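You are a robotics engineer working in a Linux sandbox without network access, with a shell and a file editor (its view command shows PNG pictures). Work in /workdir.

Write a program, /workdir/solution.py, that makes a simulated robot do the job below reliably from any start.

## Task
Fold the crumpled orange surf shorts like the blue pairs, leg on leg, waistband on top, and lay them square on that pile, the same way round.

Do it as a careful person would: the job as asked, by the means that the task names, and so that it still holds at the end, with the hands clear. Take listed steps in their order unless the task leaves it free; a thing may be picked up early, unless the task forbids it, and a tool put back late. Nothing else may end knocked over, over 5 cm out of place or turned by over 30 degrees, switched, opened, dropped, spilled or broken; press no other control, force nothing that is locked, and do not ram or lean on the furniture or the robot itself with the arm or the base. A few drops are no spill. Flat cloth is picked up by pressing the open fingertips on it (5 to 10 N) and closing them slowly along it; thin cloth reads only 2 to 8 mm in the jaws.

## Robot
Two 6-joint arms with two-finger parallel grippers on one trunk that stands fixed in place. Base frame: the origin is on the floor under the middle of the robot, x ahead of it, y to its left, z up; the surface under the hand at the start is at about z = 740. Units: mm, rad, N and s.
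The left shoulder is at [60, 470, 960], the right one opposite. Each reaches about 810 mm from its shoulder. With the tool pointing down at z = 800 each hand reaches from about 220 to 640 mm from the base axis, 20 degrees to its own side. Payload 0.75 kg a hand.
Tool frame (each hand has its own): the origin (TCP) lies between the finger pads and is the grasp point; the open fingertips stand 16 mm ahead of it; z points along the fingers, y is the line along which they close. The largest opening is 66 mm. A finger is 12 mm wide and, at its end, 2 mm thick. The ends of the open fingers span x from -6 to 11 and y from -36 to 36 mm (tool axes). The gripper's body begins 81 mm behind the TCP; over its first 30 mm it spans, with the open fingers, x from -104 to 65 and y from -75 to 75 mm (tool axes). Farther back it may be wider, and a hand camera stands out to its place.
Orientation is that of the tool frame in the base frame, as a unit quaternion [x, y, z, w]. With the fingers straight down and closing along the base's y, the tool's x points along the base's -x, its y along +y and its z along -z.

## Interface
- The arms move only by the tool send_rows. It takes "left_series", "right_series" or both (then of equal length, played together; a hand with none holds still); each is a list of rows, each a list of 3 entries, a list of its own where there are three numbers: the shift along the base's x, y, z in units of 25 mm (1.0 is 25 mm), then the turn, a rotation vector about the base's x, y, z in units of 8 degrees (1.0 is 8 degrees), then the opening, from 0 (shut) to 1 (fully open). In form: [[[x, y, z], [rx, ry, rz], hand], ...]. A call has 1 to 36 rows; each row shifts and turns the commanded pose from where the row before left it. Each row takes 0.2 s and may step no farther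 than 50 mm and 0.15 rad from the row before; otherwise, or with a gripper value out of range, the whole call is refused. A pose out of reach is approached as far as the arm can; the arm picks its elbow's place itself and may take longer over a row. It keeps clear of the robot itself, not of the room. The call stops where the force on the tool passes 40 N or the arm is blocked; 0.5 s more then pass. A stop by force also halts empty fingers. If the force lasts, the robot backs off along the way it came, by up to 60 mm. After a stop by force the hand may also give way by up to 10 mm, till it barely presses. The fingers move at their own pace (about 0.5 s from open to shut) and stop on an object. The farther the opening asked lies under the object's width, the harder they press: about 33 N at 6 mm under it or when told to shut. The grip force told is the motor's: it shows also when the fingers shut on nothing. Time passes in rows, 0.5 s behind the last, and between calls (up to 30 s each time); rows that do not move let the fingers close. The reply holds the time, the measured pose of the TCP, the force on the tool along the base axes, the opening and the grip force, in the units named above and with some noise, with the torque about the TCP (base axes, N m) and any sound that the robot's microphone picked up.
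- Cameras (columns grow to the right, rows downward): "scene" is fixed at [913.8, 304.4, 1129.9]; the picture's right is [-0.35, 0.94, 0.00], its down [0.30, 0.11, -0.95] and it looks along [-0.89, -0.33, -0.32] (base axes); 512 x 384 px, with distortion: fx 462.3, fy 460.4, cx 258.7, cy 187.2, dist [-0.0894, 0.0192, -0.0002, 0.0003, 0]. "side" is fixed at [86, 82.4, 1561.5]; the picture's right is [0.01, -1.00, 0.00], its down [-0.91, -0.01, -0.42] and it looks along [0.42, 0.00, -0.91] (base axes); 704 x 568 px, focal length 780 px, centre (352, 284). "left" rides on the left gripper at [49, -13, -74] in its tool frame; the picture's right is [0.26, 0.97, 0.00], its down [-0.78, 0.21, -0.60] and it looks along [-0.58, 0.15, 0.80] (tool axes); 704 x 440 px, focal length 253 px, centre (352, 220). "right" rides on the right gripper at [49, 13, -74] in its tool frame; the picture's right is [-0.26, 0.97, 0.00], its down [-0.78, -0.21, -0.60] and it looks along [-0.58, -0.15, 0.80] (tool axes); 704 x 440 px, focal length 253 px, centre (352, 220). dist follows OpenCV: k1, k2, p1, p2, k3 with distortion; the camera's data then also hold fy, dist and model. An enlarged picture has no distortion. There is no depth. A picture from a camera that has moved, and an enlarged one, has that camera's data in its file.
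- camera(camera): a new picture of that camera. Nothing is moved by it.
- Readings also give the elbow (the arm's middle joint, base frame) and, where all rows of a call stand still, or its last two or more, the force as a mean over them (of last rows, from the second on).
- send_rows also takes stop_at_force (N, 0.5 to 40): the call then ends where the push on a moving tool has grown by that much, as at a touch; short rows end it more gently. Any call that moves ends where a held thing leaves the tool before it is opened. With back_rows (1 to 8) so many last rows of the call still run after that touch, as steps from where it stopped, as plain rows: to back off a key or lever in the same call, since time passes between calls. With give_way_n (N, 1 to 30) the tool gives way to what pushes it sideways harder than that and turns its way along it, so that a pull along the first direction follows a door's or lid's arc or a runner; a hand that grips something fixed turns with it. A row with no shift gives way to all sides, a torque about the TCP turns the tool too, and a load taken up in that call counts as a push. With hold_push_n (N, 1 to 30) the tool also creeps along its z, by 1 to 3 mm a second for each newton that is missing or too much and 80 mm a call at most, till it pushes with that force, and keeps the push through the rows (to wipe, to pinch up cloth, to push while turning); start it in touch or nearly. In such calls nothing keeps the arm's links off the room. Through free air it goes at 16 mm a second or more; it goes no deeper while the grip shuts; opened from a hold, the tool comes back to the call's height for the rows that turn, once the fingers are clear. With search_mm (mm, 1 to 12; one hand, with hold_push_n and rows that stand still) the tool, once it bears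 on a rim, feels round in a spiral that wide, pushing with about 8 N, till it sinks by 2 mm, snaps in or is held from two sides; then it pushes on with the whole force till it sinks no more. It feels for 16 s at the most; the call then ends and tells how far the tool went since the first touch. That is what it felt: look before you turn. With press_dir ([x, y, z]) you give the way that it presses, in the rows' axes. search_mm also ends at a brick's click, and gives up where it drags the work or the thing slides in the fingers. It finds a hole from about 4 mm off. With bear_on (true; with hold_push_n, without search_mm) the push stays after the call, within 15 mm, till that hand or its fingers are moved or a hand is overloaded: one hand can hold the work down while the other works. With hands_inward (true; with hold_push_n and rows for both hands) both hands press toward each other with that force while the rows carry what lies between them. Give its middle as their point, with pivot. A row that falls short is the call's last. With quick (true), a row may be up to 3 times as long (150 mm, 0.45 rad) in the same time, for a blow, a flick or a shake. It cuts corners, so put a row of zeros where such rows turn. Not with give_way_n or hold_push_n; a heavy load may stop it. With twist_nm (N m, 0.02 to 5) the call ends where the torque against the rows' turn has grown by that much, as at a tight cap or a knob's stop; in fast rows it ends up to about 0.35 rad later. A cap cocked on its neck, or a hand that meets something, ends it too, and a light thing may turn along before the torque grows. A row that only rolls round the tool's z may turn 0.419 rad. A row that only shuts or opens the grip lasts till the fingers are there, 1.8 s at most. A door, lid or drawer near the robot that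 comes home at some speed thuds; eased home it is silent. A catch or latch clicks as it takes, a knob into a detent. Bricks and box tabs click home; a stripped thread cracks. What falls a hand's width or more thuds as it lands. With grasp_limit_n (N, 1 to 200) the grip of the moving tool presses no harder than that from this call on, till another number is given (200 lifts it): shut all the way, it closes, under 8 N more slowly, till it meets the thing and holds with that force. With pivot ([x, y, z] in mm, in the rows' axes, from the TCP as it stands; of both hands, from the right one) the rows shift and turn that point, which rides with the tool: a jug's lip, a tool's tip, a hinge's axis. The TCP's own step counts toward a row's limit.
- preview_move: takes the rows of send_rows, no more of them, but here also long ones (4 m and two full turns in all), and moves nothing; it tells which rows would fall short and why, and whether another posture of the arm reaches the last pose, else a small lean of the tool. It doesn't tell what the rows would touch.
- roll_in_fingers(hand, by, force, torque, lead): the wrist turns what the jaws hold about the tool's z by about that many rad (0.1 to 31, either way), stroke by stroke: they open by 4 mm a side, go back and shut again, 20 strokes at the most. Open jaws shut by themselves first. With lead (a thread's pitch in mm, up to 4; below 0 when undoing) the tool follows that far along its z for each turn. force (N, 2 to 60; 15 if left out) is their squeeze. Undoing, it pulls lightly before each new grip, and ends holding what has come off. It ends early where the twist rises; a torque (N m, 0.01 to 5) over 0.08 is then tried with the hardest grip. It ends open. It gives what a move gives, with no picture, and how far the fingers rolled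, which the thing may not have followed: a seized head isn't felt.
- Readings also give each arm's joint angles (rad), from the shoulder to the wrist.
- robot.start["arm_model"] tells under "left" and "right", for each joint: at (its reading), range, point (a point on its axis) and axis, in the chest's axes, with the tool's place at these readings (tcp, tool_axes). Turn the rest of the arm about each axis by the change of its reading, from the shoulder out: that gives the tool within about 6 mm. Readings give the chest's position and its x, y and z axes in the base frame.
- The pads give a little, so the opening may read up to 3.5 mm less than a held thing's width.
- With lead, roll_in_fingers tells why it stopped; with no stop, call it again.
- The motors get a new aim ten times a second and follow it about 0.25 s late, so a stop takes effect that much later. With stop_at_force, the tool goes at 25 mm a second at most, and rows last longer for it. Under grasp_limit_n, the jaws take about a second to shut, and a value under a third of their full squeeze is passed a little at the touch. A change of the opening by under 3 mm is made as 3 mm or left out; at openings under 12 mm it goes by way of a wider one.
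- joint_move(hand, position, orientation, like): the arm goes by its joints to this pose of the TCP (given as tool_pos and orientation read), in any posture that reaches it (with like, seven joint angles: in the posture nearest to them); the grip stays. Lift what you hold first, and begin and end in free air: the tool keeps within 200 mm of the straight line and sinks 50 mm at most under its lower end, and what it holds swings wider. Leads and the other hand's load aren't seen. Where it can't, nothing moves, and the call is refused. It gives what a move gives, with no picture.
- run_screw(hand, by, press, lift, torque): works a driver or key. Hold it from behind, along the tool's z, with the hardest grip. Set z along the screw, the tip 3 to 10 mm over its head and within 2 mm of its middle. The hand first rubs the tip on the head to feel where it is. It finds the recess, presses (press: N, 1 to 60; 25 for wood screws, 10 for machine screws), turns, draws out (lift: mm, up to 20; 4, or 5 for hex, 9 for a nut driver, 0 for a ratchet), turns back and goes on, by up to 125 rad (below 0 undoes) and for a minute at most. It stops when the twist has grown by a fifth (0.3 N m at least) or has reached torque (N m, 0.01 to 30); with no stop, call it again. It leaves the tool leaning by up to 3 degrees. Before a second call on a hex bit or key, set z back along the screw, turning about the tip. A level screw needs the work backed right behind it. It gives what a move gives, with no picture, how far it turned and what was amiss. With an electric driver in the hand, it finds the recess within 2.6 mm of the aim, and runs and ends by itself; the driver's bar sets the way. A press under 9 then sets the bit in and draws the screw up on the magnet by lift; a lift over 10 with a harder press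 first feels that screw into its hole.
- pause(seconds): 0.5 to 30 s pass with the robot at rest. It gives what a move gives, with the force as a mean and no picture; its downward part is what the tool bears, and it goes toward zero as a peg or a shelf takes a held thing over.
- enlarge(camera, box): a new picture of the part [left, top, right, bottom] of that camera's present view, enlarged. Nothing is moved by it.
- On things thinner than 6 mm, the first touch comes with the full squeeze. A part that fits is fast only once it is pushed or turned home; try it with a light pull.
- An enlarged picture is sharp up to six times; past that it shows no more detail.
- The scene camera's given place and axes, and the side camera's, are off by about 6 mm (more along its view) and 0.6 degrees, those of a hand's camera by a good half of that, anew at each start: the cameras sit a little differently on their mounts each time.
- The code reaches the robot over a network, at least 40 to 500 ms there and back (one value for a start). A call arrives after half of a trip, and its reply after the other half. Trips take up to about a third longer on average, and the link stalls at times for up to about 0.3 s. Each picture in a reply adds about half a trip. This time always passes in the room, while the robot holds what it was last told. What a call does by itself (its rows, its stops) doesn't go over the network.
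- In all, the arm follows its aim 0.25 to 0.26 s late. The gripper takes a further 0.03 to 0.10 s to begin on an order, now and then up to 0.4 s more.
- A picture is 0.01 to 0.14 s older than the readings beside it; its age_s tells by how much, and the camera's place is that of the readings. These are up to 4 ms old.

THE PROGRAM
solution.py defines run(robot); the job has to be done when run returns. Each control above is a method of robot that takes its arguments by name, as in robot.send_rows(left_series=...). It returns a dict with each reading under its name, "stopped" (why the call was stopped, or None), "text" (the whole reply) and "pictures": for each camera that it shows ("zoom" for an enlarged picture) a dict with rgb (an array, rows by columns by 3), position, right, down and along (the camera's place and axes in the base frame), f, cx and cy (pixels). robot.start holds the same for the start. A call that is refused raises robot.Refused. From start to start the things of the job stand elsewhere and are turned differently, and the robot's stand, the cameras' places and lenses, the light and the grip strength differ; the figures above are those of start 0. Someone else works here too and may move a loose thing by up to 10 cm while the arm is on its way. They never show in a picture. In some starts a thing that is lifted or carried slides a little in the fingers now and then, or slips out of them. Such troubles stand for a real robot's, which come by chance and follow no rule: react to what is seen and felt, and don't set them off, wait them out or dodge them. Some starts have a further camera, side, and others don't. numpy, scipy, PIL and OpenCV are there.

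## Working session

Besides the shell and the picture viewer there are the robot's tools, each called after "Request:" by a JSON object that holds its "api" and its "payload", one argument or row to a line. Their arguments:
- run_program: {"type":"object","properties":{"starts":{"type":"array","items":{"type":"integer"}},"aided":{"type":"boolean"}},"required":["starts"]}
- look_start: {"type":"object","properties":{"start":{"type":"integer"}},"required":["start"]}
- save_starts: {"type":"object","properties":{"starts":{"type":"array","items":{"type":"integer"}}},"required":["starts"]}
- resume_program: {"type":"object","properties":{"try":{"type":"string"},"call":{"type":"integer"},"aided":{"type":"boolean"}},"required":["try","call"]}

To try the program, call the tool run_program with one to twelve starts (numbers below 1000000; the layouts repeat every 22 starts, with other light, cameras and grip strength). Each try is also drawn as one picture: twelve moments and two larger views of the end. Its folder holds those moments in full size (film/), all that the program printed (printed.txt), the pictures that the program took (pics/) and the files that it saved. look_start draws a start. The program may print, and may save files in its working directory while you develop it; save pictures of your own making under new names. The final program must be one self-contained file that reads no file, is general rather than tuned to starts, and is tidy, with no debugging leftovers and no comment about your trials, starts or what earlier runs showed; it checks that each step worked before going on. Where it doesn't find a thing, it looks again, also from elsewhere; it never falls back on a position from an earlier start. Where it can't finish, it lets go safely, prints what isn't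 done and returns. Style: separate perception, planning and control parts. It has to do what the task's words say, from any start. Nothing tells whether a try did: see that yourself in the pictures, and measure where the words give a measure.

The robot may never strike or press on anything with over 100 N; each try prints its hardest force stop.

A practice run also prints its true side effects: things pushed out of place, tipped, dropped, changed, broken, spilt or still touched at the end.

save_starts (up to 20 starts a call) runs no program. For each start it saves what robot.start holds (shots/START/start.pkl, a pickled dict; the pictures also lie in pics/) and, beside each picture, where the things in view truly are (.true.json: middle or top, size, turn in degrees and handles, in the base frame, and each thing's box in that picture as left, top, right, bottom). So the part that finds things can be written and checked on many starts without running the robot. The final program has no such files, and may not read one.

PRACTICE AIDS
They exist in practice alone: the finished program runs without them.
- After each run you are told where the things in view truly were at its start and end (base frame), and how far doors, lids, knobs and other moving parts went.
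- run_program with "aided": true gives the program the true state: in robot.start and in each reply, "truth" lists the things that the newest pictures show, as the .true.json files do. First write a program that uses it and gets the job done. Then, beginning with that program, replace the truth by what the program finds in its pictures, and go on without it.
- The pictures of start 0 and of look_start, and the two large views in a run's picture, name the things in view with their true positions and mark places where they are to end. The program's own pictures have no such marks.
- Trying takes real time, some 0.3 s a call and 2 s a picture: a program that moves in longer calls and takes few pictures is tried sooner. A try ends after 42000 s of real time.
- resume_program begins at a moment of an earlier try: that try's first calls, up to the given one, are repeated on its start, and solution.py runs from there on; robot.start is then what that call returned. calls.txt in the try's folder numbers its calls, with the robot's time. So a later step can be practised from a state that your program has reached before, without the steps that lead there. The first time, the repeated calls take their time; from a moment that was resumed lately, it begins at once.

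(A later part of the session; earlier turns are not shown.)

View /workdir/tmp/a2.png

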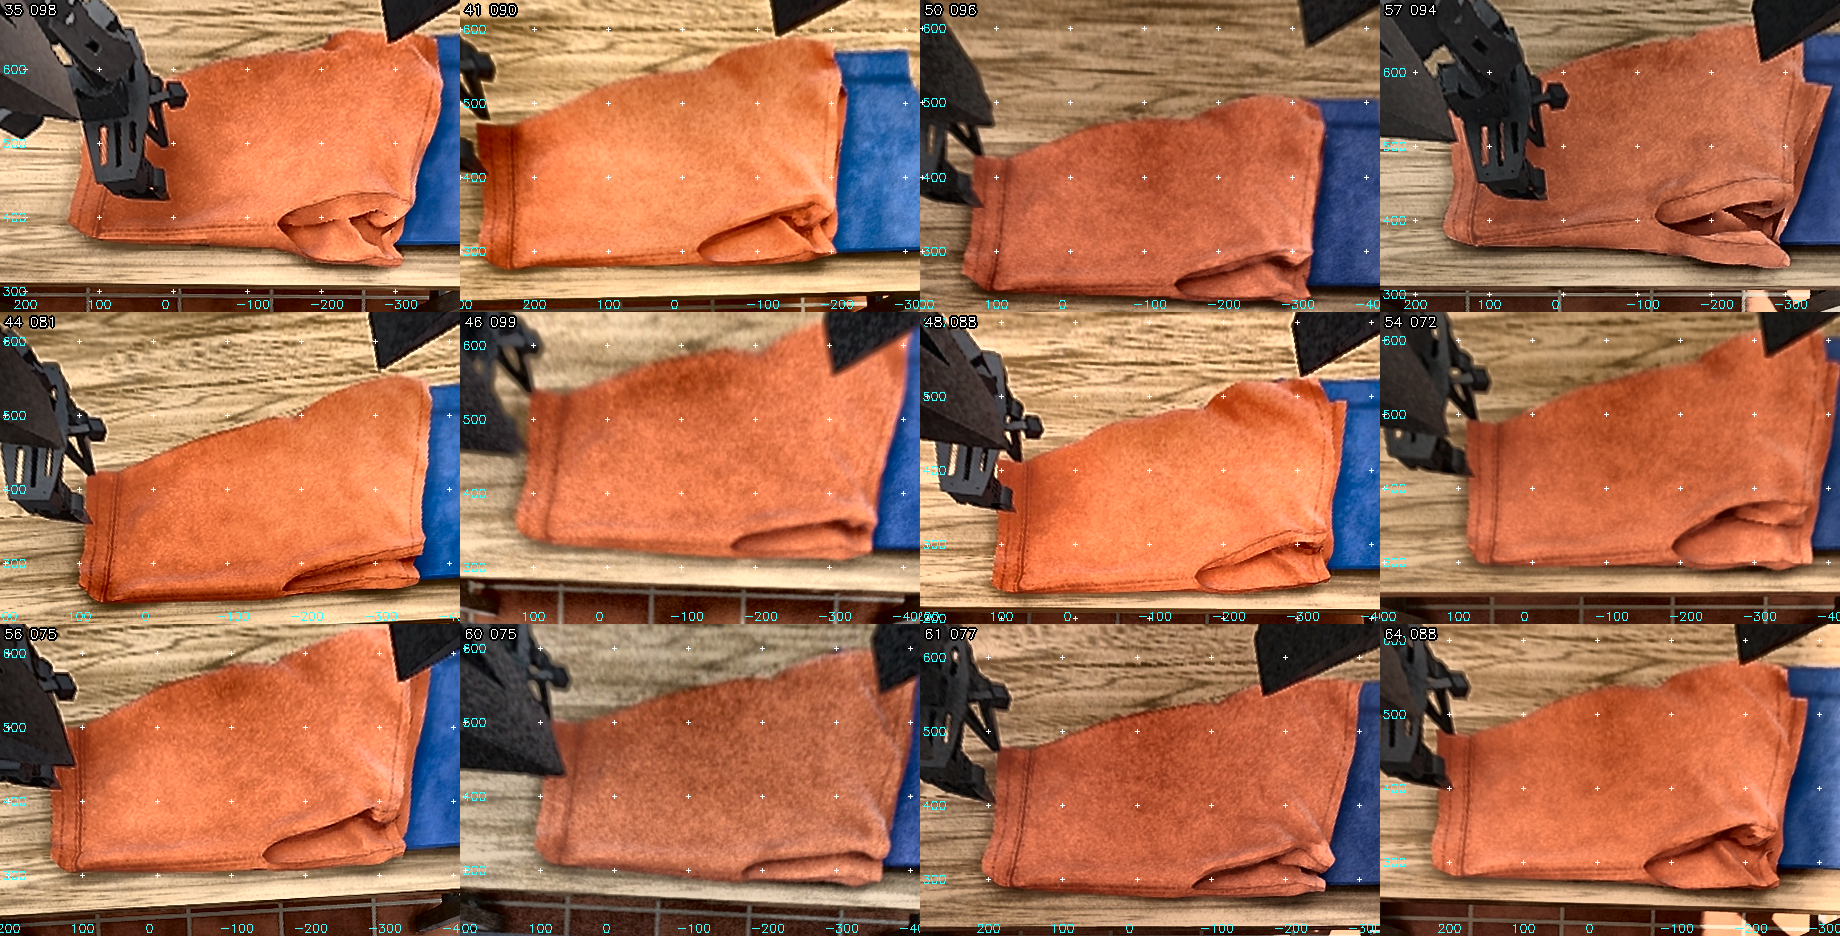

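View /workdir/tmp/a3.png

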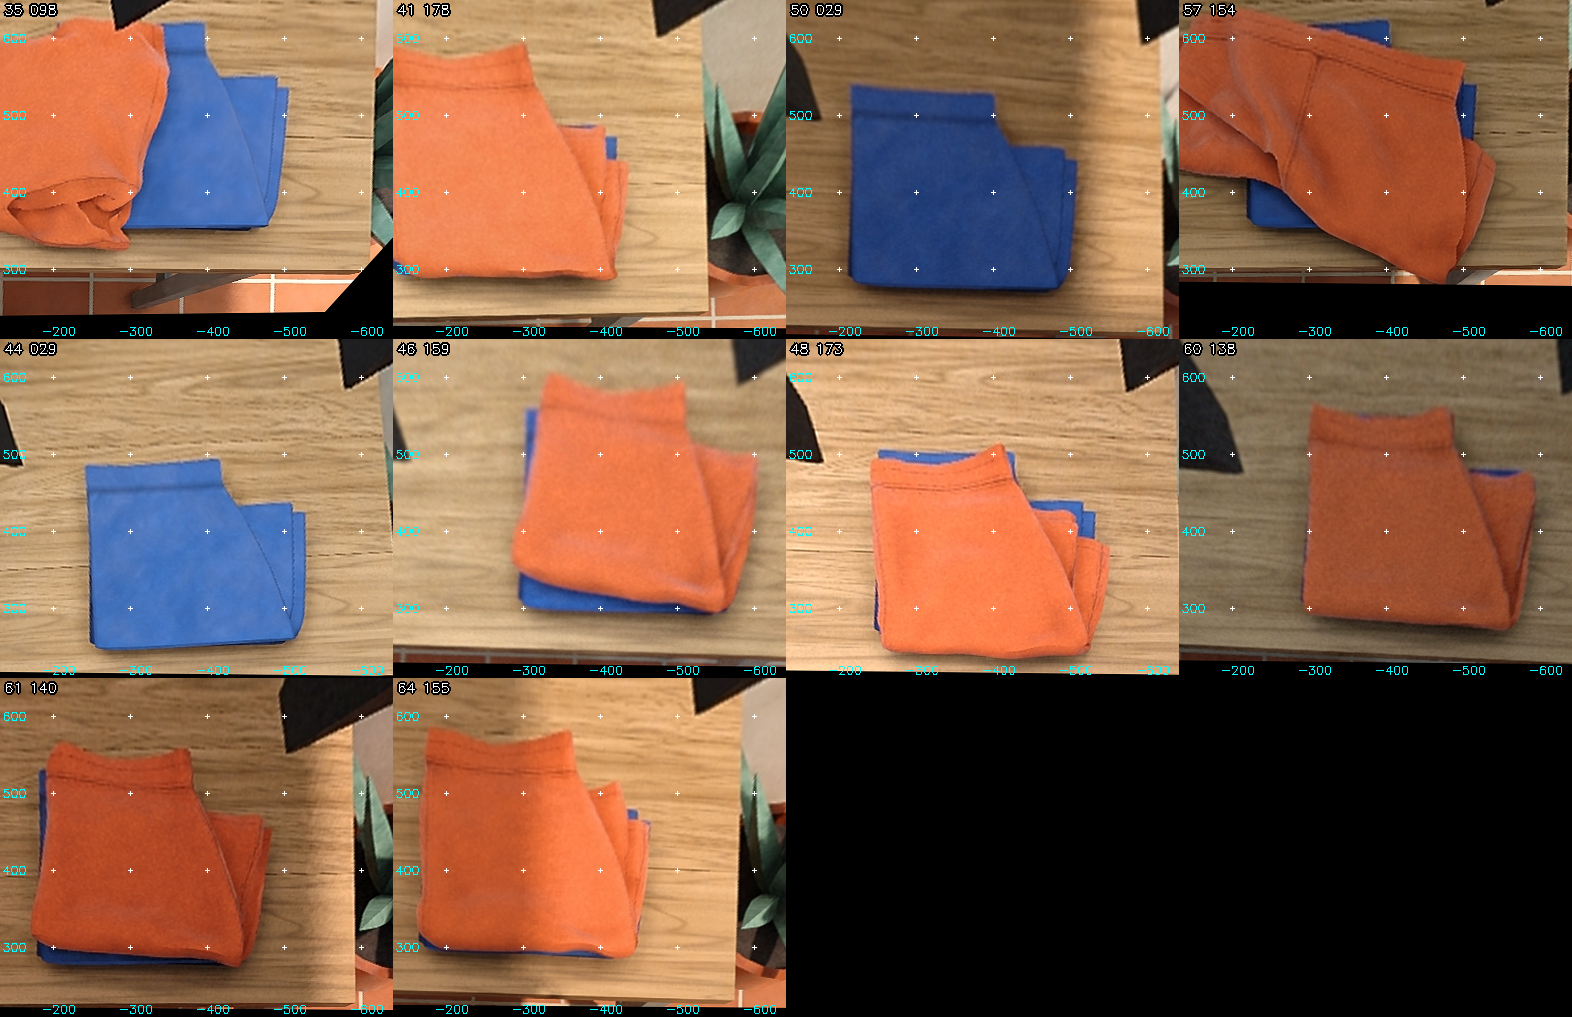

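```bash
cd /workdir && ls && wc -l src/*.py && cat src/a_base.py
```

```text
dry.py
dry2.py
dry3.py
dry4.py
dry5.py
endv.py
exp
geo2.py
hb.py
hf.py
hv.py
lastside.py
lg.py
lg2.py
mk.py
mk2.py
mk3.py
mkstate.py
mont.py
pics
pk.py
pm.py
rs.py
runs
seq.py
shots
solution.py
src
src_old
start0
sv.py
tmp
tools.py
tw.py
vw.py
vw2.py
wt.py
   60 src/a_base.py
  394 src/b_perception.py
  398 src/c_planning.py
  180 src/d_control.py
  253 src/e_job.py
 1285 total
"""Fold the orange surf shorts leg on leg, then across, and lay them on the blue pile.

1. The left hand takes the middle of the waistband and the right hand both inner hems. Lifted
   so, the shorts fall leg on leg, and they are drawn out flat on the table.
2. One hand holds them down while the other wipes the legs smooth.
3. Both hands take them across the hips and lay them down legs first, aslant on the pile.
4. The right hand tows them square onto the pile, while the left hand's camera watches.

Lengths are in mm and angles in degrees, in the base frame.
"""
import re
from copy import copy
from dataclasses import dataclass, field, replace
from typing import Callable

import cv2
import numpy as np
from scipy.optimize import least_squares
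from scipy.spatial.transform import Rotation

LEFT, RIGHT = "left", "right"
HANDS = (LEFT, RIGHT)
SHOULDER = {LEFT: np.array([60.0, 470, 960]), RIGHT: np.array([60.0, -470, 960])}
TABLE = 740.0
TIP = 16.0  # from the TCP to the fingertips
WRIST = 215.7  # from the wrist to the fingertips
UP = np.array([0.0, 0, 1])


class Failed(Exception):
    """A step did not work; the message says what is not done."""


def heading(angle):
    return np.array([np.cos(np.radians(angle)), np.sin(np.radians(angle)), 0.0])


def axes_at(turn):
    """Ahead and to the left, for a thing that is turned by that much."""
    return np.array([heading(turn), heading(turn + 90)])


def angle_of(vector):
    return float(np.degrees(np.arctan2(vector[1], vector[0])))


def wrap(angle, centre=0.0):
    return (angle - centre + 180) % 360 - 180 + centre


def at_height(point, z):
    return np.array([point[0], point[1], z], float)


def offset(point, turn, ahead, left, z):
    return at_height(point + ahead * heading(turn) + left * heading(turn + 90), z)


def flat_distance(a, b):
    return float(np.hypot(a[0] - b[0], a[1] - b[1]))
```

```bash
cd /workdir && cat src/e_job.py
```

```text
# ------------------------------------------------------------------------------- the job

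STROKES = 2


def need(found, what):
    if found is None:
        raise Failed(what)
    return found


class Job:
    """The steps in their order, and what is known of the pile and of the cameras."""

    def __init__(self, robot):
        self.arms = Arms(robot)
        self.start_pictures = robot.start["pictures"]
        self.pile = None
        self.camera_turn = {}

    def do(self):
        self.survey()
        self.take_heap()
        half = self.lay_leg_on_leg()
        span = self.take_across(half)
        packet = self.lay_on_pile(span)
        self.tow(packet)
        self.tidy()

    def survey(self):
        """Finds the pile; its corners also tell how the cameras are turned at their far views."""
        arms = self.arms
        arms.move((1, TABLE_VIEWS[0], pile_view(PILE_PLACES[0])), quick=True)
        for hand in HANDS:
            arms.mount[hand] = mount_shift(hand, [arms.picture(hand), self.start_pictures[hand]])
        for place in PILE_PLACES:
            arms.move((1, pile_view(place)), quick=True)
            rough = find_pile(arms.look(RIGHT), place + [139, -158, 0])
            if rough is not None:
                break
        near, far, hip = need(rough, "the blue pile was not found")
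        self.pile = pile = Pile.through(self.pile_corner(PILE_NEAR, near), self.pile_corner(PILE_FAR, far),
                                        self.pile_corner(PILE_HIP, hip, yaw=-90))
        arms.table_edge = pile.near[0] - 42
        for poses in ([pile_view(pile.near)], [watch_pose(pile), ASIDE[RIGHT]]):
            arms.move((1, *poses), quick=True)
            self.camera_turn[poses[0].hand] = need(camera_turn(arms.look(poses[0].hand), pile),
                                                   "the blue pile was lost from view")

    def far_view(self, hand):
        return self.arms.look(hand).turned(self.camera_turn[hand])

    def pile_corner(self, mark, guess, yaw=0, heights=(130, 55)):
        for height in heights:
            guess = need(self.arms.home_in(RIGHT, mark, guess, 0, height, yaw),
                         "a corner of the blue pile was not found")
        return guess

    def locate_heap(self):
        """The crumpled shorts, drawn to where both hands reach them."""
        arms = self.arms
        for attempt in range(6):
            arms.move((1, TABLE_VIEWS[attempt // 2]), quick=True)
            rough = find_heap(arms.look(LEFT), np.array([450.0, 110, 0]))
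            hems = None if rough is None else arms.home_in(LEFT, HEM_TIPS, rough.hems, rough.turn)
            if hems is None:
                continue
            waist = arms.home_in(LEFT, WAIST_TIP, rough.waist + hems - rough.hems, rough.turn)
            if waist is None or not 200 < flat_distance(waist, hems) < 285:
                continue
            heap = Heap(waist, hems)
            nearer = plan_draw_nearer(heap)
            if nearer is None:
                return heap
            arms.draw(*nearer)
        raise Failed("the orange shorts were not found within reach")

    def take_heap(self):
        """The left hand gets the middle of the waistband and the right one both inner hems."""
        arms = self.arms
        for _ in range(3):
            heap = self.locate_heap()
            grasp = arms.close_in(hems_grasp(heap.hems, heap.turn, 733))
            if grasp and self.take_waist(heap) and self.take_hems(heap, grasp):
                return
            arms.let_go(TABLE + 45)
            arms.move((1, ASIDE[RIGHT]), quick=True)
        raise Failed("the waistband and the hems could not be grasped")

    def take_waist(self, heap):
        """Slides a finger under the corner where the waistband is doubled over, and shuts."""
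        arms, turn = self.arms, heap.turn
        corner_ = offset(heap.waist, turn, 3, -19, TABLE + BAND_HEIGHT)

        def at(depth, z, opening=1.0):
            return spatula(corner_, turn, depth, z, opening)

        def seen_in(view, z, reach):
            seen = find_band_corner(view, at_height(corner_, z), turn, reach)
            return at_height(corner_, z) if seen is None else seen

        arms.move((1, at(-45, 835)), quick=True)
        arms.move((3, at(-32, 782)))
        view = arms.look(LEFT)
        corner_ = find_band_corner(view, corner_, turn, 35)
        table = None if corner_ is None else arms.feel_table(at(-32, 757))
        if table is None:
            return False
        corner_, z = seen_in(view, table + BAND_HEIGHT, 25), table + 24.5
        lead = arms.creep([at(-30, z - 14), at(-24, z - 7), at(-18, z - 3), at(-12, z)])
        corner_ = seen_in(arms.look(LEFT), corner_[2], 15)
        lead = arms.creep([at(-6, z)], lead)
        for depth in (19, 28):
            way = [(2, at(depth / 2, z)), (2, at(depth, z + 1)), (1, at(depth, z + 1)),
                   (2, at(depth, z + 7, 0.4)), (2, at(depth, z + 13, 0)), (1, at(depth, z + 14, 0))]
            arms.move(*[(rows, pose.moved(lead)) for rows, pose in way])
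            if arms.holds(LEFT, 3.0 if depth == 19 else 1.5):
                return True
            z -= 4
            arms.move((2, at(depth, z + 2).moved(lead)), (3, at(-8, z - 2).moved(lead)))
        return False

    def take_hems(self, heap, grasp):
        """One hem alone reads thinner than two; then the fingers try again, pressing deeper."""
        arms = self.arms
        for z in (727, 723, None):
            arms.pinch(grasp)
            if arms.holds(RIGHT, 2.3) or z is None:
                break
            arms.move((3, grasp.closing(0, 5)), (2, grasp.hover(42)))
            grasp = arms.close_in(hems_grasp(offset(heap.hems, heap.turn, 8, 5, 751), heap.turn, z))
            if not grasp:
                break
        return arms.holds(RIGHT, 2.3)

    def lay_leg_on_leg(self):
        arms = self.arms
        arms.move((4, arms.aim[LEFT].moved(90 * UP), arms.aim[RIGHT].moved(110 * UP)),
                  (1, *hands_along(self.pile)))
        if not (arms.holds(LEFT) and arms.holds(RIGHT) and arms.move(*plan_leg_on_leg(self.pile))):
            raise Failed("the shorts slipped or caught while they were laid leg on leg")
        left, right = arms.aim[LEFT].but(opening=0.35), arms.aim[RIGHT].but(opening=0.6)
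        arms.move((1, left.moved(4 * UP), right.moved(2 * UP)),
                  (2, left.moved([0, 25, 15]), right.moved(8 * UP)),
                  (2, left.moved([0, 60, 80]), right.moved(90 * UP)))
        fold_end = arms.home_in(LEFT, FOLD_END, left.tip + [-25, 25, 0], 0, 85)
        return Half.expected_at(need(fold_end, "the shorts do not lie leg on leg"))

    def locate_half(self, guess):
        """The corners of the shorts as they lie leg on leg; the pile is checked on as well."""
        arms, pile = self.arms, self.pile
        self.pile = pile.moved(self.pile_corner(PILE_HIP, pile.hip, -90, [55]) - pile.hip)
        arms.move((1, arms.aim[RIGHT].moved(70 * UP)), quick=True)
        corners = [arms.home_in(hand, mark, point, guess.turn, 85) for hand, mark, point in (
            (RIGHT, HEM_END, guess.hem_end), (LEFT, BAND_END, guess.band_end), (LEFT, FOLD_END, guess.fold_end))]
        return Half(*[need(point, "the shorts do not lie leg on leg") for point in corners[::-1]])

    def smooth(self, half):
        """Wipes the legs till they reach their full length, and draws the hip clear of the pile."""
        for _ in range(3):
            self.arms.wipe(*plan_wipe(half, self.pile), strokes=STROKES)
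            short = np.array([0, self.pile.near[1] + GAP_DRAWN - half.fold_end[1], 0])
            if short[1] > 22:
                self.arms.draw(Pose(LEFT, half.place(55, 135, 729), 90 + half.turn), short + [0, 20, 0])
                half = half.moved(short)
            seen = self.locate_half(half)
            half = seen if seen.in_shape else Half.expected_at(seen.fold_end)
            if seen.in_shape and seen.side > 466:
                break
        return need(seen if seen.in_shape else None, "the shorts do not lie smoothly leg on leg")

    def take_across(self, half):
        """Both hands get the line across the hips; returns how far apart they hold it."""
        arms = self.arms
        for attempt in range(3):
            half = self.smooth(half)
            seam = half.band_end + 0.61 * (half.hem_end - half.band_end) + [12, 0, 0]
            hip = arms.close_in(hip_grasp(at_height(seam, 750), half.band_end, 718 - 3 * attempt))
            hip = hip and arms.levelled(hip)
            fold = hip and arms.close_in(fold_grasp(half.place(FOLD_AT, 0, 750)))
            if fold and arms.pinch(fold, hip) and arms.holds(RIGHT, 4.8):
                left, right = arms.aim[LEFT], arms.aim[RIGHT]
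                slack = 18 * heading(angle_of(left.tip - right.tip))
                arms.move((2, left.moved(22 * UP), right.moved(slack + 28 * UP)),
                          (4, left.moved(110 * UP), right.moved(slack + 120 * UP)))
                if arms.holds(LEFT) and arms.holds(RIGHT, 5.4 if attempt < 2 else 4.4):
                    return flat_distance(left.tip, right.tip + slack)
                half = half.moved(np.array([0, -25, 0]))
            arms.let_go()
        raise Failed("the shorts lie leg on leg, but could not be taken across the hips")

    def lay_on_pile(self, span):
        arms, pile = self.arms, self.pile
        for legs in (plan_hang(arms.aim[LEFT].tip, span, pile), plan_lay(span, pile)):
            if not (arms.move(*legs) and arms.holds(LEFT) and arms.holds(RIGHT)):
                raise Failed("the shorts slipped or caught on the way to the pile")
        left = arms.aim[LEFT].but(out=0, opening=0.35)
        arms.move((2, left.moved([0, 3, 0])), (2, left.moved([-25, 40, 25])), (2, left.moved([-45, 125, 90])))
        arms.move((1, watch_pose(pile)), quick=True)
        return Packet.laid(self.tow_grip(), span, pile.turn + SLANT + 5)

    def tow_grip(self):
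        return at_height(self.arms.tip(RIGHT) - self.pile.hip_error, TOW_HEIGHT)

    def watch(self, packet):
        view = self.far_view(LEFT)
        return packet.seen_at(self.tow_grip(),
                              packet_corner(view, PACKET_NEAR, packet.near, packet.turn, self.pile),
                              packet_corner(view, PACKET_FAR, packet.far, packet.turn, self.pile))

    def tow(self, packet):
        """In short stretches, each planned from where the left corners are seen."""
        arms, pile = self.arms, self.pile
        for stretch in range(12):
            packet = self.watch(packet)
            way = plan_tow(packet, pile)
            if np.sum(packet.misses(pile) ** 2) - np.sum(way[-1].misses(pile) ** 2) < 1:
                break
            if len(way) > 150 - 10 * stretch:
                raise Failed("the folded shorts do not follow the hand onto the pile")
            lead, way = (arms.aim[RIGHT].tip - packet.grip) * [1, 1, 0], first_stretch(way)
            if not (arms.move(*[(1, step.hand(pile, lead)) for step in way]) and arms.holds(RIGHT)):
                raise Failed("the folded shorts slipped or caught before they were square on the pile")
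            packet = way[-1]
        down = arms.aim[RIGHT].moved(-13 * UP)
        arms.move((2, down), (2, down.moved([-6, 0, 2], opening=0.45)), (3, down.moved([-12, 0, 70], opening=0.45)))

    def inspect(self):
        self.arms.move((1, pile_view(self.pile.near), ASIDE[LEFT]), quick=True)
        return need(find_lie(self.far_view(RIGHT), self.pile), "the shorts are not on the pile")

    def tidy(self):
        """Strokes the legs out to the pile's edge, and checks how the shorts lie."""
        lie = self.inspect()
        last = -np.inf
        while last + 4 < lie.over["right"] < -9:
            self.arms.draw(*plan_spread(lie, self.pile))
            last, lie = lie.over["right"], self.inspect()
        if lie.faults:
            raise Failed("the shorts lie folded on the pile, but differ from it: " + ", ".join(lie.faults))


def run(robot):
    job = Job(robot)
    try:
        job.do()
    except (Failed, robot.Refused, ValueError) as trouble:
        job.arms.let_go(TOW_HEIGHT)
        print("Not done:", trouble)
    else:
        print("The shorts lie folded on the pile.")
```

```bash
cd /workdir && cat src/c_planning.py
```

```text
# ------------------------------------------------------------------------------ planning

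STRETCH = 586.0  # from the shoulder to the wrist, a little short of the arm's end
FULL_STRETCH = 594.0
LEAST_BEND = 10.0  # of the wrist; when it is straight, the forearm spins


@dataclass(frozen=True)
class Pose:
    """A hand's fingertips. At yaw 0 the fingers close along y. They lean from straight down
    by `out` away from the shoulder and by `across` to the left of that."""

    hand: str
    tip: np.ndarray
    yaw: float
    out: float = 0.0
    across: float = 0.0
    opening: float = 1.0

    @property
    def bearing(self):
        return angle_of(self.tip - SHOULDER[self.hand])

    @property
    def axes(self):
        lean = self.out * heading(self.bearing - 90) + self.across * heading(self.bearing)
        turn = Rotation.from_rotvec(np.radians(lean)) * Rotation.from_rotvec(np.radians(self.yaw * UP))
        return turn.as_matrix() * [-1, 1, -1]

    def but(self, **changes):
        return replace(self, **changes)

    def moved(self, shift, **changes):
        return replace(self, tip=self.tip + shift, **changes)

    def leaning(self, toward, by):
        out, across, _ = by * heading(toward - self.bearing)
        return self.but(out=out, across=across)

    def pointing_at(self, point):
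        way = point - self.tip
        return self.leaning(angle_of(way), np.degrees(np.arctan2(np.hypot(*way[:2]), -way[2])))

    def wrist(self, out):
        """How far out from the shoulder and how far above it the wrist is at that lean."""
        x, y, z = self.tip - SHOULDER[self.hand]
        lean = np.radians(np.hypot(out, self.across))
        per_degree = np.radians(1) * np.sinc(lean / np.pi) * WRIST
        r = np.hypot(np.hypot(x, y) - per_degree * out, per_degree * self.across)
        return r, z + WRIST * np.cos(lean)

    def stretch(self, out):
        """The wrist's distance from the shoulder; low down, the shoulder's stop adds to it."""
        r, z = self.wrist(out)
        return np.maximum(np.hypot(r, z), np.where(z < 60, np.hypot(r - 302.3, z - 46.8) + 296, 0))

    def in_reach(self, limit=STRETCH):
        """This pose, leaning out no more than the arm needs to get there."""
        if self.stretch(self.out) <= limit:
            return self
        outs = np.arange(self.out, 125, 0.25)
        stretches = self.stretch(outs)
        return self.but(out=outs[np.argmax(stretches <= max(limit, stretches.min() + 2))])

    def reachable(self):
        pose = self.in_reach(FULL_STRETCH)
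        r, z = pose.wrist(pose.out)
        forearm = np.degrees(np.arctan2(z, r) - np.arccos(min(np.hypot(r, z) / 606, 1)))
        return pose.stretch(pose.out) <= FULL_STRETCH and forearm + 90 - pose.out >= LEAST_BEND

    def level(self, roll=0.0):
        """This pose with both fingertips at one height, or the right one lower by `roll`. It
        leans along the pads to get there, and the yaw gives way to the reach."""
        off = wrap(2 * (self.yaw - self.bearing)) / 2
        for give in np.linspace(0, off, 12):
            for lean in range(0, 53, 2):
                yaw = self.yaw - give
                way = lean * heading(self.bearing + off - give) + roll * heading(yaw + 90)
                pose = self.but(yaw=yaw).leaning(angle_of(way), np.linalg.norm(way))
                if pose.stretch(pose.out) <= STRETCH:
                    return pose
        return pose

    def toward(self, other, share):
        names = ("tip", "yaw", "out", "across", "opening")
        return self.but(**{name: (1 - share) * getattr(self, name) + share * getattr(other, name)
                           for name in names})


def pose_from_reading(reading, last):
    """The pose that the hand reads; the yaw's count of turns and the opening are from `last`."""
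    axes = Rotation.from_quat(reading[last.hand + "_orientation"]).as_matrix()
    tip = np.array(reading[last.hand + "_tool_pos"]) + TIP * axes[:, 2]
    pose = last.but(tip=tip, yaw=0.0).pointing_at(tip + axes[:, 2])
    x, y, _ = pose.axes.T @ axes[:, 0]
    return pose.but(yaw=wrap(-np.degrees(np.arctan2(y, x)), last.yaw))


def row_between(start, end):
    a, b = start.axes, end.axes
    shift = end.tip - start.tip - TIP * (b[:, 2] - a[:, 2])
    turn = np.degrees(Rotation.from_matrix(b @ a.T).as_rotvec())
    return [(shift / 25).tolist(), (turn / 8).tolist(), float(np.clip(end.opening, 0, 1))]


def steps_between(starts, ends, count, pace):
    """At least `count` steps for each hand, none longer than `pace` plain rows."""
    while True:
        steps = {hand: [] for hand in starts}
        longest = 0.0
        for hand, last in starts.items():
            limit = max(STRETCH, last.stretch(last.out), ends[hand].stretch(ends[hand].out)) + 0.01
            for i in range(1, count + 1):
                pose = starts[hand].toward(ends[hand], i / count).in_reach(limit)
                row = row_between(last, pose)
                longest = max(longest, np.linalg.norm(row[0]) / 1.98, np.linalg.norm(row[1]) / 1.06)
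                steps[hand].append((pose, row))
                last = pose
        if longest <= pace:
            return steps
        count = max(count + 1, int(count * longest / pace))


@dataclass
class Grasp:
    """Where the fingers start to close, the way in to there, and how the hand shifts as they
    close. `correct` makes a better grasp from a close view, or None if it shows no cloth."""

    pose: Pose
    way_in: np.ndarray
    rake: np.ndarray = field(default_factory=lambda: np.zeros(3))
    correct: Callable = None

    def hover(self, height):
        return self.pose.moved(-self.way_in / abs(self.way_in[2]) * height).in_reach()

    def closing(self, share, rise=0.0):
        return self.pose.moved(self.rake * share + rise * UP, opening=self.pose.opening * (1 - share))


def slanted(pose):
    """A way in along the fingers and a little sideways, which keeps the cloth in view."""
    return pose.axes[:, 2] + 0.3 * pose.axes[:, 0] - 0.3 * UP


# Where the hands look from: the first pose, and others for a second look.
TABLE_VIEWS = [Pose(LEFT, np.array(tip, float), yaw).pointing_at(np.array(spot, float))
               for tip, yaw, spot in (((250, 400, 1200), -25, (290, 60, 760)),
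                                      ((280, 300, 1220), 0, (340, 200, 760)),
                                      ((280, 200, 1200), -25, (330, -100, 760)))]
PILE_PLACES = [np.array([295.0, y, 764]) for y in (-220, -100, -340)]
ASIDE = {LEFT: Pose(LEFT, np.array([330.0, 400, 960]), 0),
         RIGHT: Pose(RIGHT, np.array([330.0, -620, 1000]), 0)}


def sighting(hand, spot, yaw, distance, behind):
    """The pose from which the spot shows that far ahead of the fingertips and that far behind
    them, on the camera's side. The hand leans no more than it must."""
    pose = Pose(hand, spot, yaw)
    for out in range(60):
        pose = pose.but(out=out)
        pose = pose.but(tip=spot - pose.axes @ [behind, 0, distance])
        if pose.stretch(out) <= STRETCH:
            break
    return pose


def pile_view(near):
    """From high up, for a pile with that near left corner."""
    tip = offset(near, 0, -95, -158, 1200)
    return Pose(RIGHT, tip, 15).pointing_at(offset(near, 0, 25, -118, 760))


def watch_pose(pile):
    """The camera looks along the pile's left edge, so that heights hardly shift what it sees."""
    return Pose(LEFT, pile.place(-45, -70, 1080), 55, 49, 24)


def plan_draw_nearer(heap):
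    """Where to press on the heap and how to shift it for the right hand; None if it reaches."""
    if flat_distance(heap.hems, SHOULDER[RIGHT]) < 622:
        return None
    x = np.clip(heap.hems[0], 300, 325)
    y = SHOULDER[RIGHT][1] + np.sqrt(560 ** 2 - (x - SHOULDER[RIGHT][0]) ** 2)
    press = Pose(LEFT, offset(heap.hems, heap.turn, 132, 14, 737), 90)
    return press, np.array([x, y, heap.hems[2]]) - heap.hems


def spatula(corner_, turn, depth, z, opening=1.0):
    """The left hand, tipped over, with its lower fingertip that deep under the band's corner."""
    lean = np.radians(55)
    to_middle = 33 * opening * (np.cos(lean) * heading(turn - 90) + np.sin(lean) * UP)
    tip = offset(corner_, turn, 5, -depth, z) + to_middle
    return Pose(LEFT, tip, turn, opening=opening).leaning(turn - 90, 55)


def hems_grasp(tips, turn, z):
    """Both inner hems between the fingers. Where the hand has to lean over to get there, its
    lower finger rakes them toward the other one."""
    pose = Pose(RIGHT, offset(tips, turn, 24, 2, z), turn + 15)
    level, rake = pose.level(), np.zeros(3)
    if np.hypot(level.out, level.across) <= 26 and abs(level.yaw - pose.yaw) < 1:
        pose = level.moved(max(0, 54 * level.axes[:, 2] @ heading(turn) - 5) * heading(turn))
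    else:
        pose = pose.in_reach()
        slope = abs(pose.axes[2, 1])
        rake = 14 * min(1, slope / 0.3) * heading(turn + 105) - 31 * slope * UP
        pose = pose.but(out=pose.moved(rake).in_reach().out).moved((33 * slope + 1) * UP)

    def correct(view):
        seen = HEM_TIPS.close_up(view, tips, turn)
        return None if seen is None else hems_grasp(seen, turn, z)

    return Grasp(pose, slanted(pose), rake, correct)


# How far the waistband is from the pile's left edge: as the shorts are laid leg on leg, with
# their hems on the pile, and once their hip has been drawn clear of it.
GAP_LAID, GAP_DRAWN = 335.0, 385.0
SPAN = 392.0  # from the hand at the waistband to the one at the hems


def hands_along(pile, out=250, z=1150, yaw=-90):
    """The hands that carry the waistband and the hems, that far out from where they lay them."""
    x, y = min(pile.near[0] + 15 + out, 705), pile.near[1] - 18 + GAP_LAID
    return (Pose(LEFT, np.array([x, y, z]), yaw, opening=0).leaning(-90, 45),
            Pose(RIGHT, np.array([x, y - SPAN, z + 25]), 85, opening=0))


def plan_leg_on_leg(pile):
    """Out, and down toward the robot, which draws the hanging shorts flat."""
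    return [(rows, *hands_along(pile, *place)) for rows, *place in (
        (3, 385, 1085), (3, 350, 1000), (8, 85, 815, -70), (4, 0, 760, -45))]


def plan_wipe(half, pile):
    """Where the left hand holds the shorts down, and where the right one's stroke starts and
    ends. The stroke keeps to the part that lies on the pile."""
    pile_edge = half.place(0, 190, 0)[1] - pile.place(190, 0, 0)[1]
    course = half.turn - 60
    start = Pose(RIGHT, half.place(max(360, pile_edge + 38), 195, 762), course + 180).level()
    pin = Pose(LEFT, half.place(150, 95, 722), 90).level()
    return pin, start, start.moved(85 * heading(course)).level()


FOLD_AT = 254.0  # the fold across the hips: how far down from the waistband,
HIP_AT = 278.0  # and how far from the band's outer end the right hand takes it
HIP_INSET = 46.0


def fold_grasp(edge):
    """The leg-on-leg fold at that point, one finger on the table beside it."""
    pose = Pose(LEFT, offset(edge, 0, 12, 0, 731), 90, opening=0.7).level()

    def correct(view):
        seen = edge_point(view, edge, 180)
        return None if seen is None else fold_grasp(seen)

    return Grasp(pose, slanted(pose), 10 * heading(pose.yaw - 90), correct)


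def hip_grasp(edge, band_end, z):
    """Both legs just inside the side seam, which runs through about that point."""
    def along_seam(point):
        short = HIP_AT - flat_distance(point - [HIP_INSET, 0, 0], band_end)
        return point + short * heading(-78)

    edge = along_seam(along_seam(edge))
    pose = Pose(RIGHT, offset(edge, 0, -HIP_INSET, 0, z), 0).level()

    def correct(view):
        seen = edge_point(view, edge, 0)
        return None if seen is None else hip_grasp(seen, band_end, z)

    return Grasp(pose, pose.axes[:, 2] - 0.3 * UP, correct=correct)


SLANT = 42.0  # the left arm reaches the pile's near corner only, so the shorts land turned
LAY_ALONG = 80.0


def hands_across(fold, span, turn, low):
    """The hands that carry the fold across the hips; the right one is lower by `low`."""
    while not Pose(LEFT, fold, 0).reachable():
        fold = fold + [0, 2, 0]
    hip = offset(fold, turn, 25 - low, -span, fold[2] - low)
    return (Pose(LEFT, fold, turn, opening=0),
            Pose(RIGHT, hip, turn - 90, opening=0).leaning(turn, 25 - low))


def plan_hang(fold, span, pile):
    top = np.array([pile.near[0] + 45, fold[1] + 40, 1065])
    return [(3, *hands_across(offset(fold, 0, 10, 15, 900), span, 90, 25)),
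            (5, *hands_across(top, span, 90, 25))]


def plan_lay(span, pile):
    """The legs touch down first; drawn toward the robot, the waistband comes to lie on them."""
    turn = pile.turn + SLANT
    return [(rows, *hands_across(offset(pile.place(LAY_ALONG, -8, z), turn, back, 0, z), span, turn, low))
            for rows, back, z, low in ((10, 255, 1075, 25), (3, 245, 985, 25), (6, 120, 900, 15),
                                       (4, 45, 850, 5), (3, 0, 822, 0))]


# The folded shorts are towed by their hip corner. They follow straight when the hand pulls along
# PULL in their own axes. The more the pull bends from that toward the robot, the faster they
# turn, till at FULL_BEND they swing round the middle of their left edge.
PULL = 224.0
FULL_BEND, SWING_BEND = 44.0, 66.0
SWING_RADIUS = 226.0
TOW_HEIGHT = 805.0


@dataclass(frozen=True)
class Packet:
    """The folded shorts in tow: the grip, and the near and far ends of their left edge."""

    grip: np.ndarray
    near: np.ndarray
    far: np.ndarray

    @classmethod
    def laid(cls, grip, span, turn):
        near = offset(grip, turn, -30, span + 18, 0)
        return cls(grip, near, near + FOLD_AT * heading(turn))

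    @property
    def turn(self):
        return angle_of(self.far - self.near)

    def placed(self, grip, near):
        """With the grip and the near corner there; the far corner turns along with them."""
        swing = angle_of(near - grip) - angle_of(self.near - self.grip)
        return Packet(grip, near, near + (self.far - self.near)[:2] @ axes_at(swing))

    def towed(self, distance, bend):
        """After the hand has gone that far with that bend; the cloth slackens as it swings."""
        swing = -np.degrees(distance / SWING_RADIUS) * min(1, bend / FULL_BEND)
        grip = self.grip + distance * np.sinc(swing / 360) * heading(self.turn + PULL - bend + swing / 2)
        return self.placed(grip, grip + np.exp(swing / 1200) * (self.near - self.grip)[:2] @ axes_at(swing))

    def seen_at(self, grip, near, far):
        """Put right by the grip as read, and by the corners where they fit the shorts' shape."""
        if near is None or not 165 < flat_distance(near, grip) < 265:
            return self.placed(grip, self.near + grip - self.grip)
        if far is None or not 205 < flat_distance(near, far) < 320:
            return self.placed(grip, near)
        return Packet(grip, near, far)

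    def misses(self, pile):
        """How far the corners are from their places on the pile, each in units of what will do."""
        near, far, grip = pile.measure(np.array([self.near, self.far, self.grip]))
        return np.array([(grip[0] - 28) / 9, (far[0] - 270) / 9, (near[1] - 12) / 6, (far[1] - 14) / 6])

    def hand(self, pile, lead):
        lean = np.clip((pile.measure(self.grip)[0] - 60) / 6, 0, 30)
        return Pose(RIGHT, self.grip + lead, self.turn - 90, opening=0).leaning(self.turn, lean).in_reach()


def plan_tow(packet, pile):
    """The packet at every few millimetres of the hand's way. A swing aims the shorts, a straight
    pull brings them onto the pile and a second swing squares them. Cloth cannot be pushed, so a
    last short pull is kept in reserve."""
    reserve = 0.4 * max(0, packet.turn - pile.turn)

    def stretches(aim, pull, swing, bend, last):
        return (aim, SWING_BEND), (pull, 0), (swing, bend), (last, 0)

    def costs(values):
        end = packet
        for stretch in stretches(*values):
            end = end.towed(*stretch)
        aim, _, _, bend, last = values
        return [*end.misses(pile), aim / 120, (bend - SWING_BEND) / 15, (last - reserve) / 15]

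    best = least_squares(costs, [10, 40, 60, SWING_BEND, 1], x_scale=[4, 4, 4, 2, 4],
                         bounds=([0, 0, 0, FULL_BEND, 0], [200, 300, 350, 84, 100])).x
    way = [packet]
    for distance, bend in stretches(*best):
        count = round(distance / 4)
        for _ in range(count):
            way.append(way[-1].towed(distance / count, bend))
    return way


def first_stretch(way):
    """A few points on the first part of that way; the nearer its end, the shorter the part."""
    last = min(len(way) - 1, int(np.clip(0.6 * len(way), 6, 13)))
    return way[last:0:-4][::-1]


def plan_spread(lie, pile):
    """Where to press on the legs' outer corner, and the stroke that draws it to the pile's edge."""
    short = min(-lie.over["right"], 45)
    spot = pile.place(lie.hems - 50, PILE_SIZE[1] + lie.over["right"] - 32, 760)
    return Pose(RIGHT, spot, pile.turn - 90, opening=0.5), (short + 8) * heading(pile.turn - 95)
```

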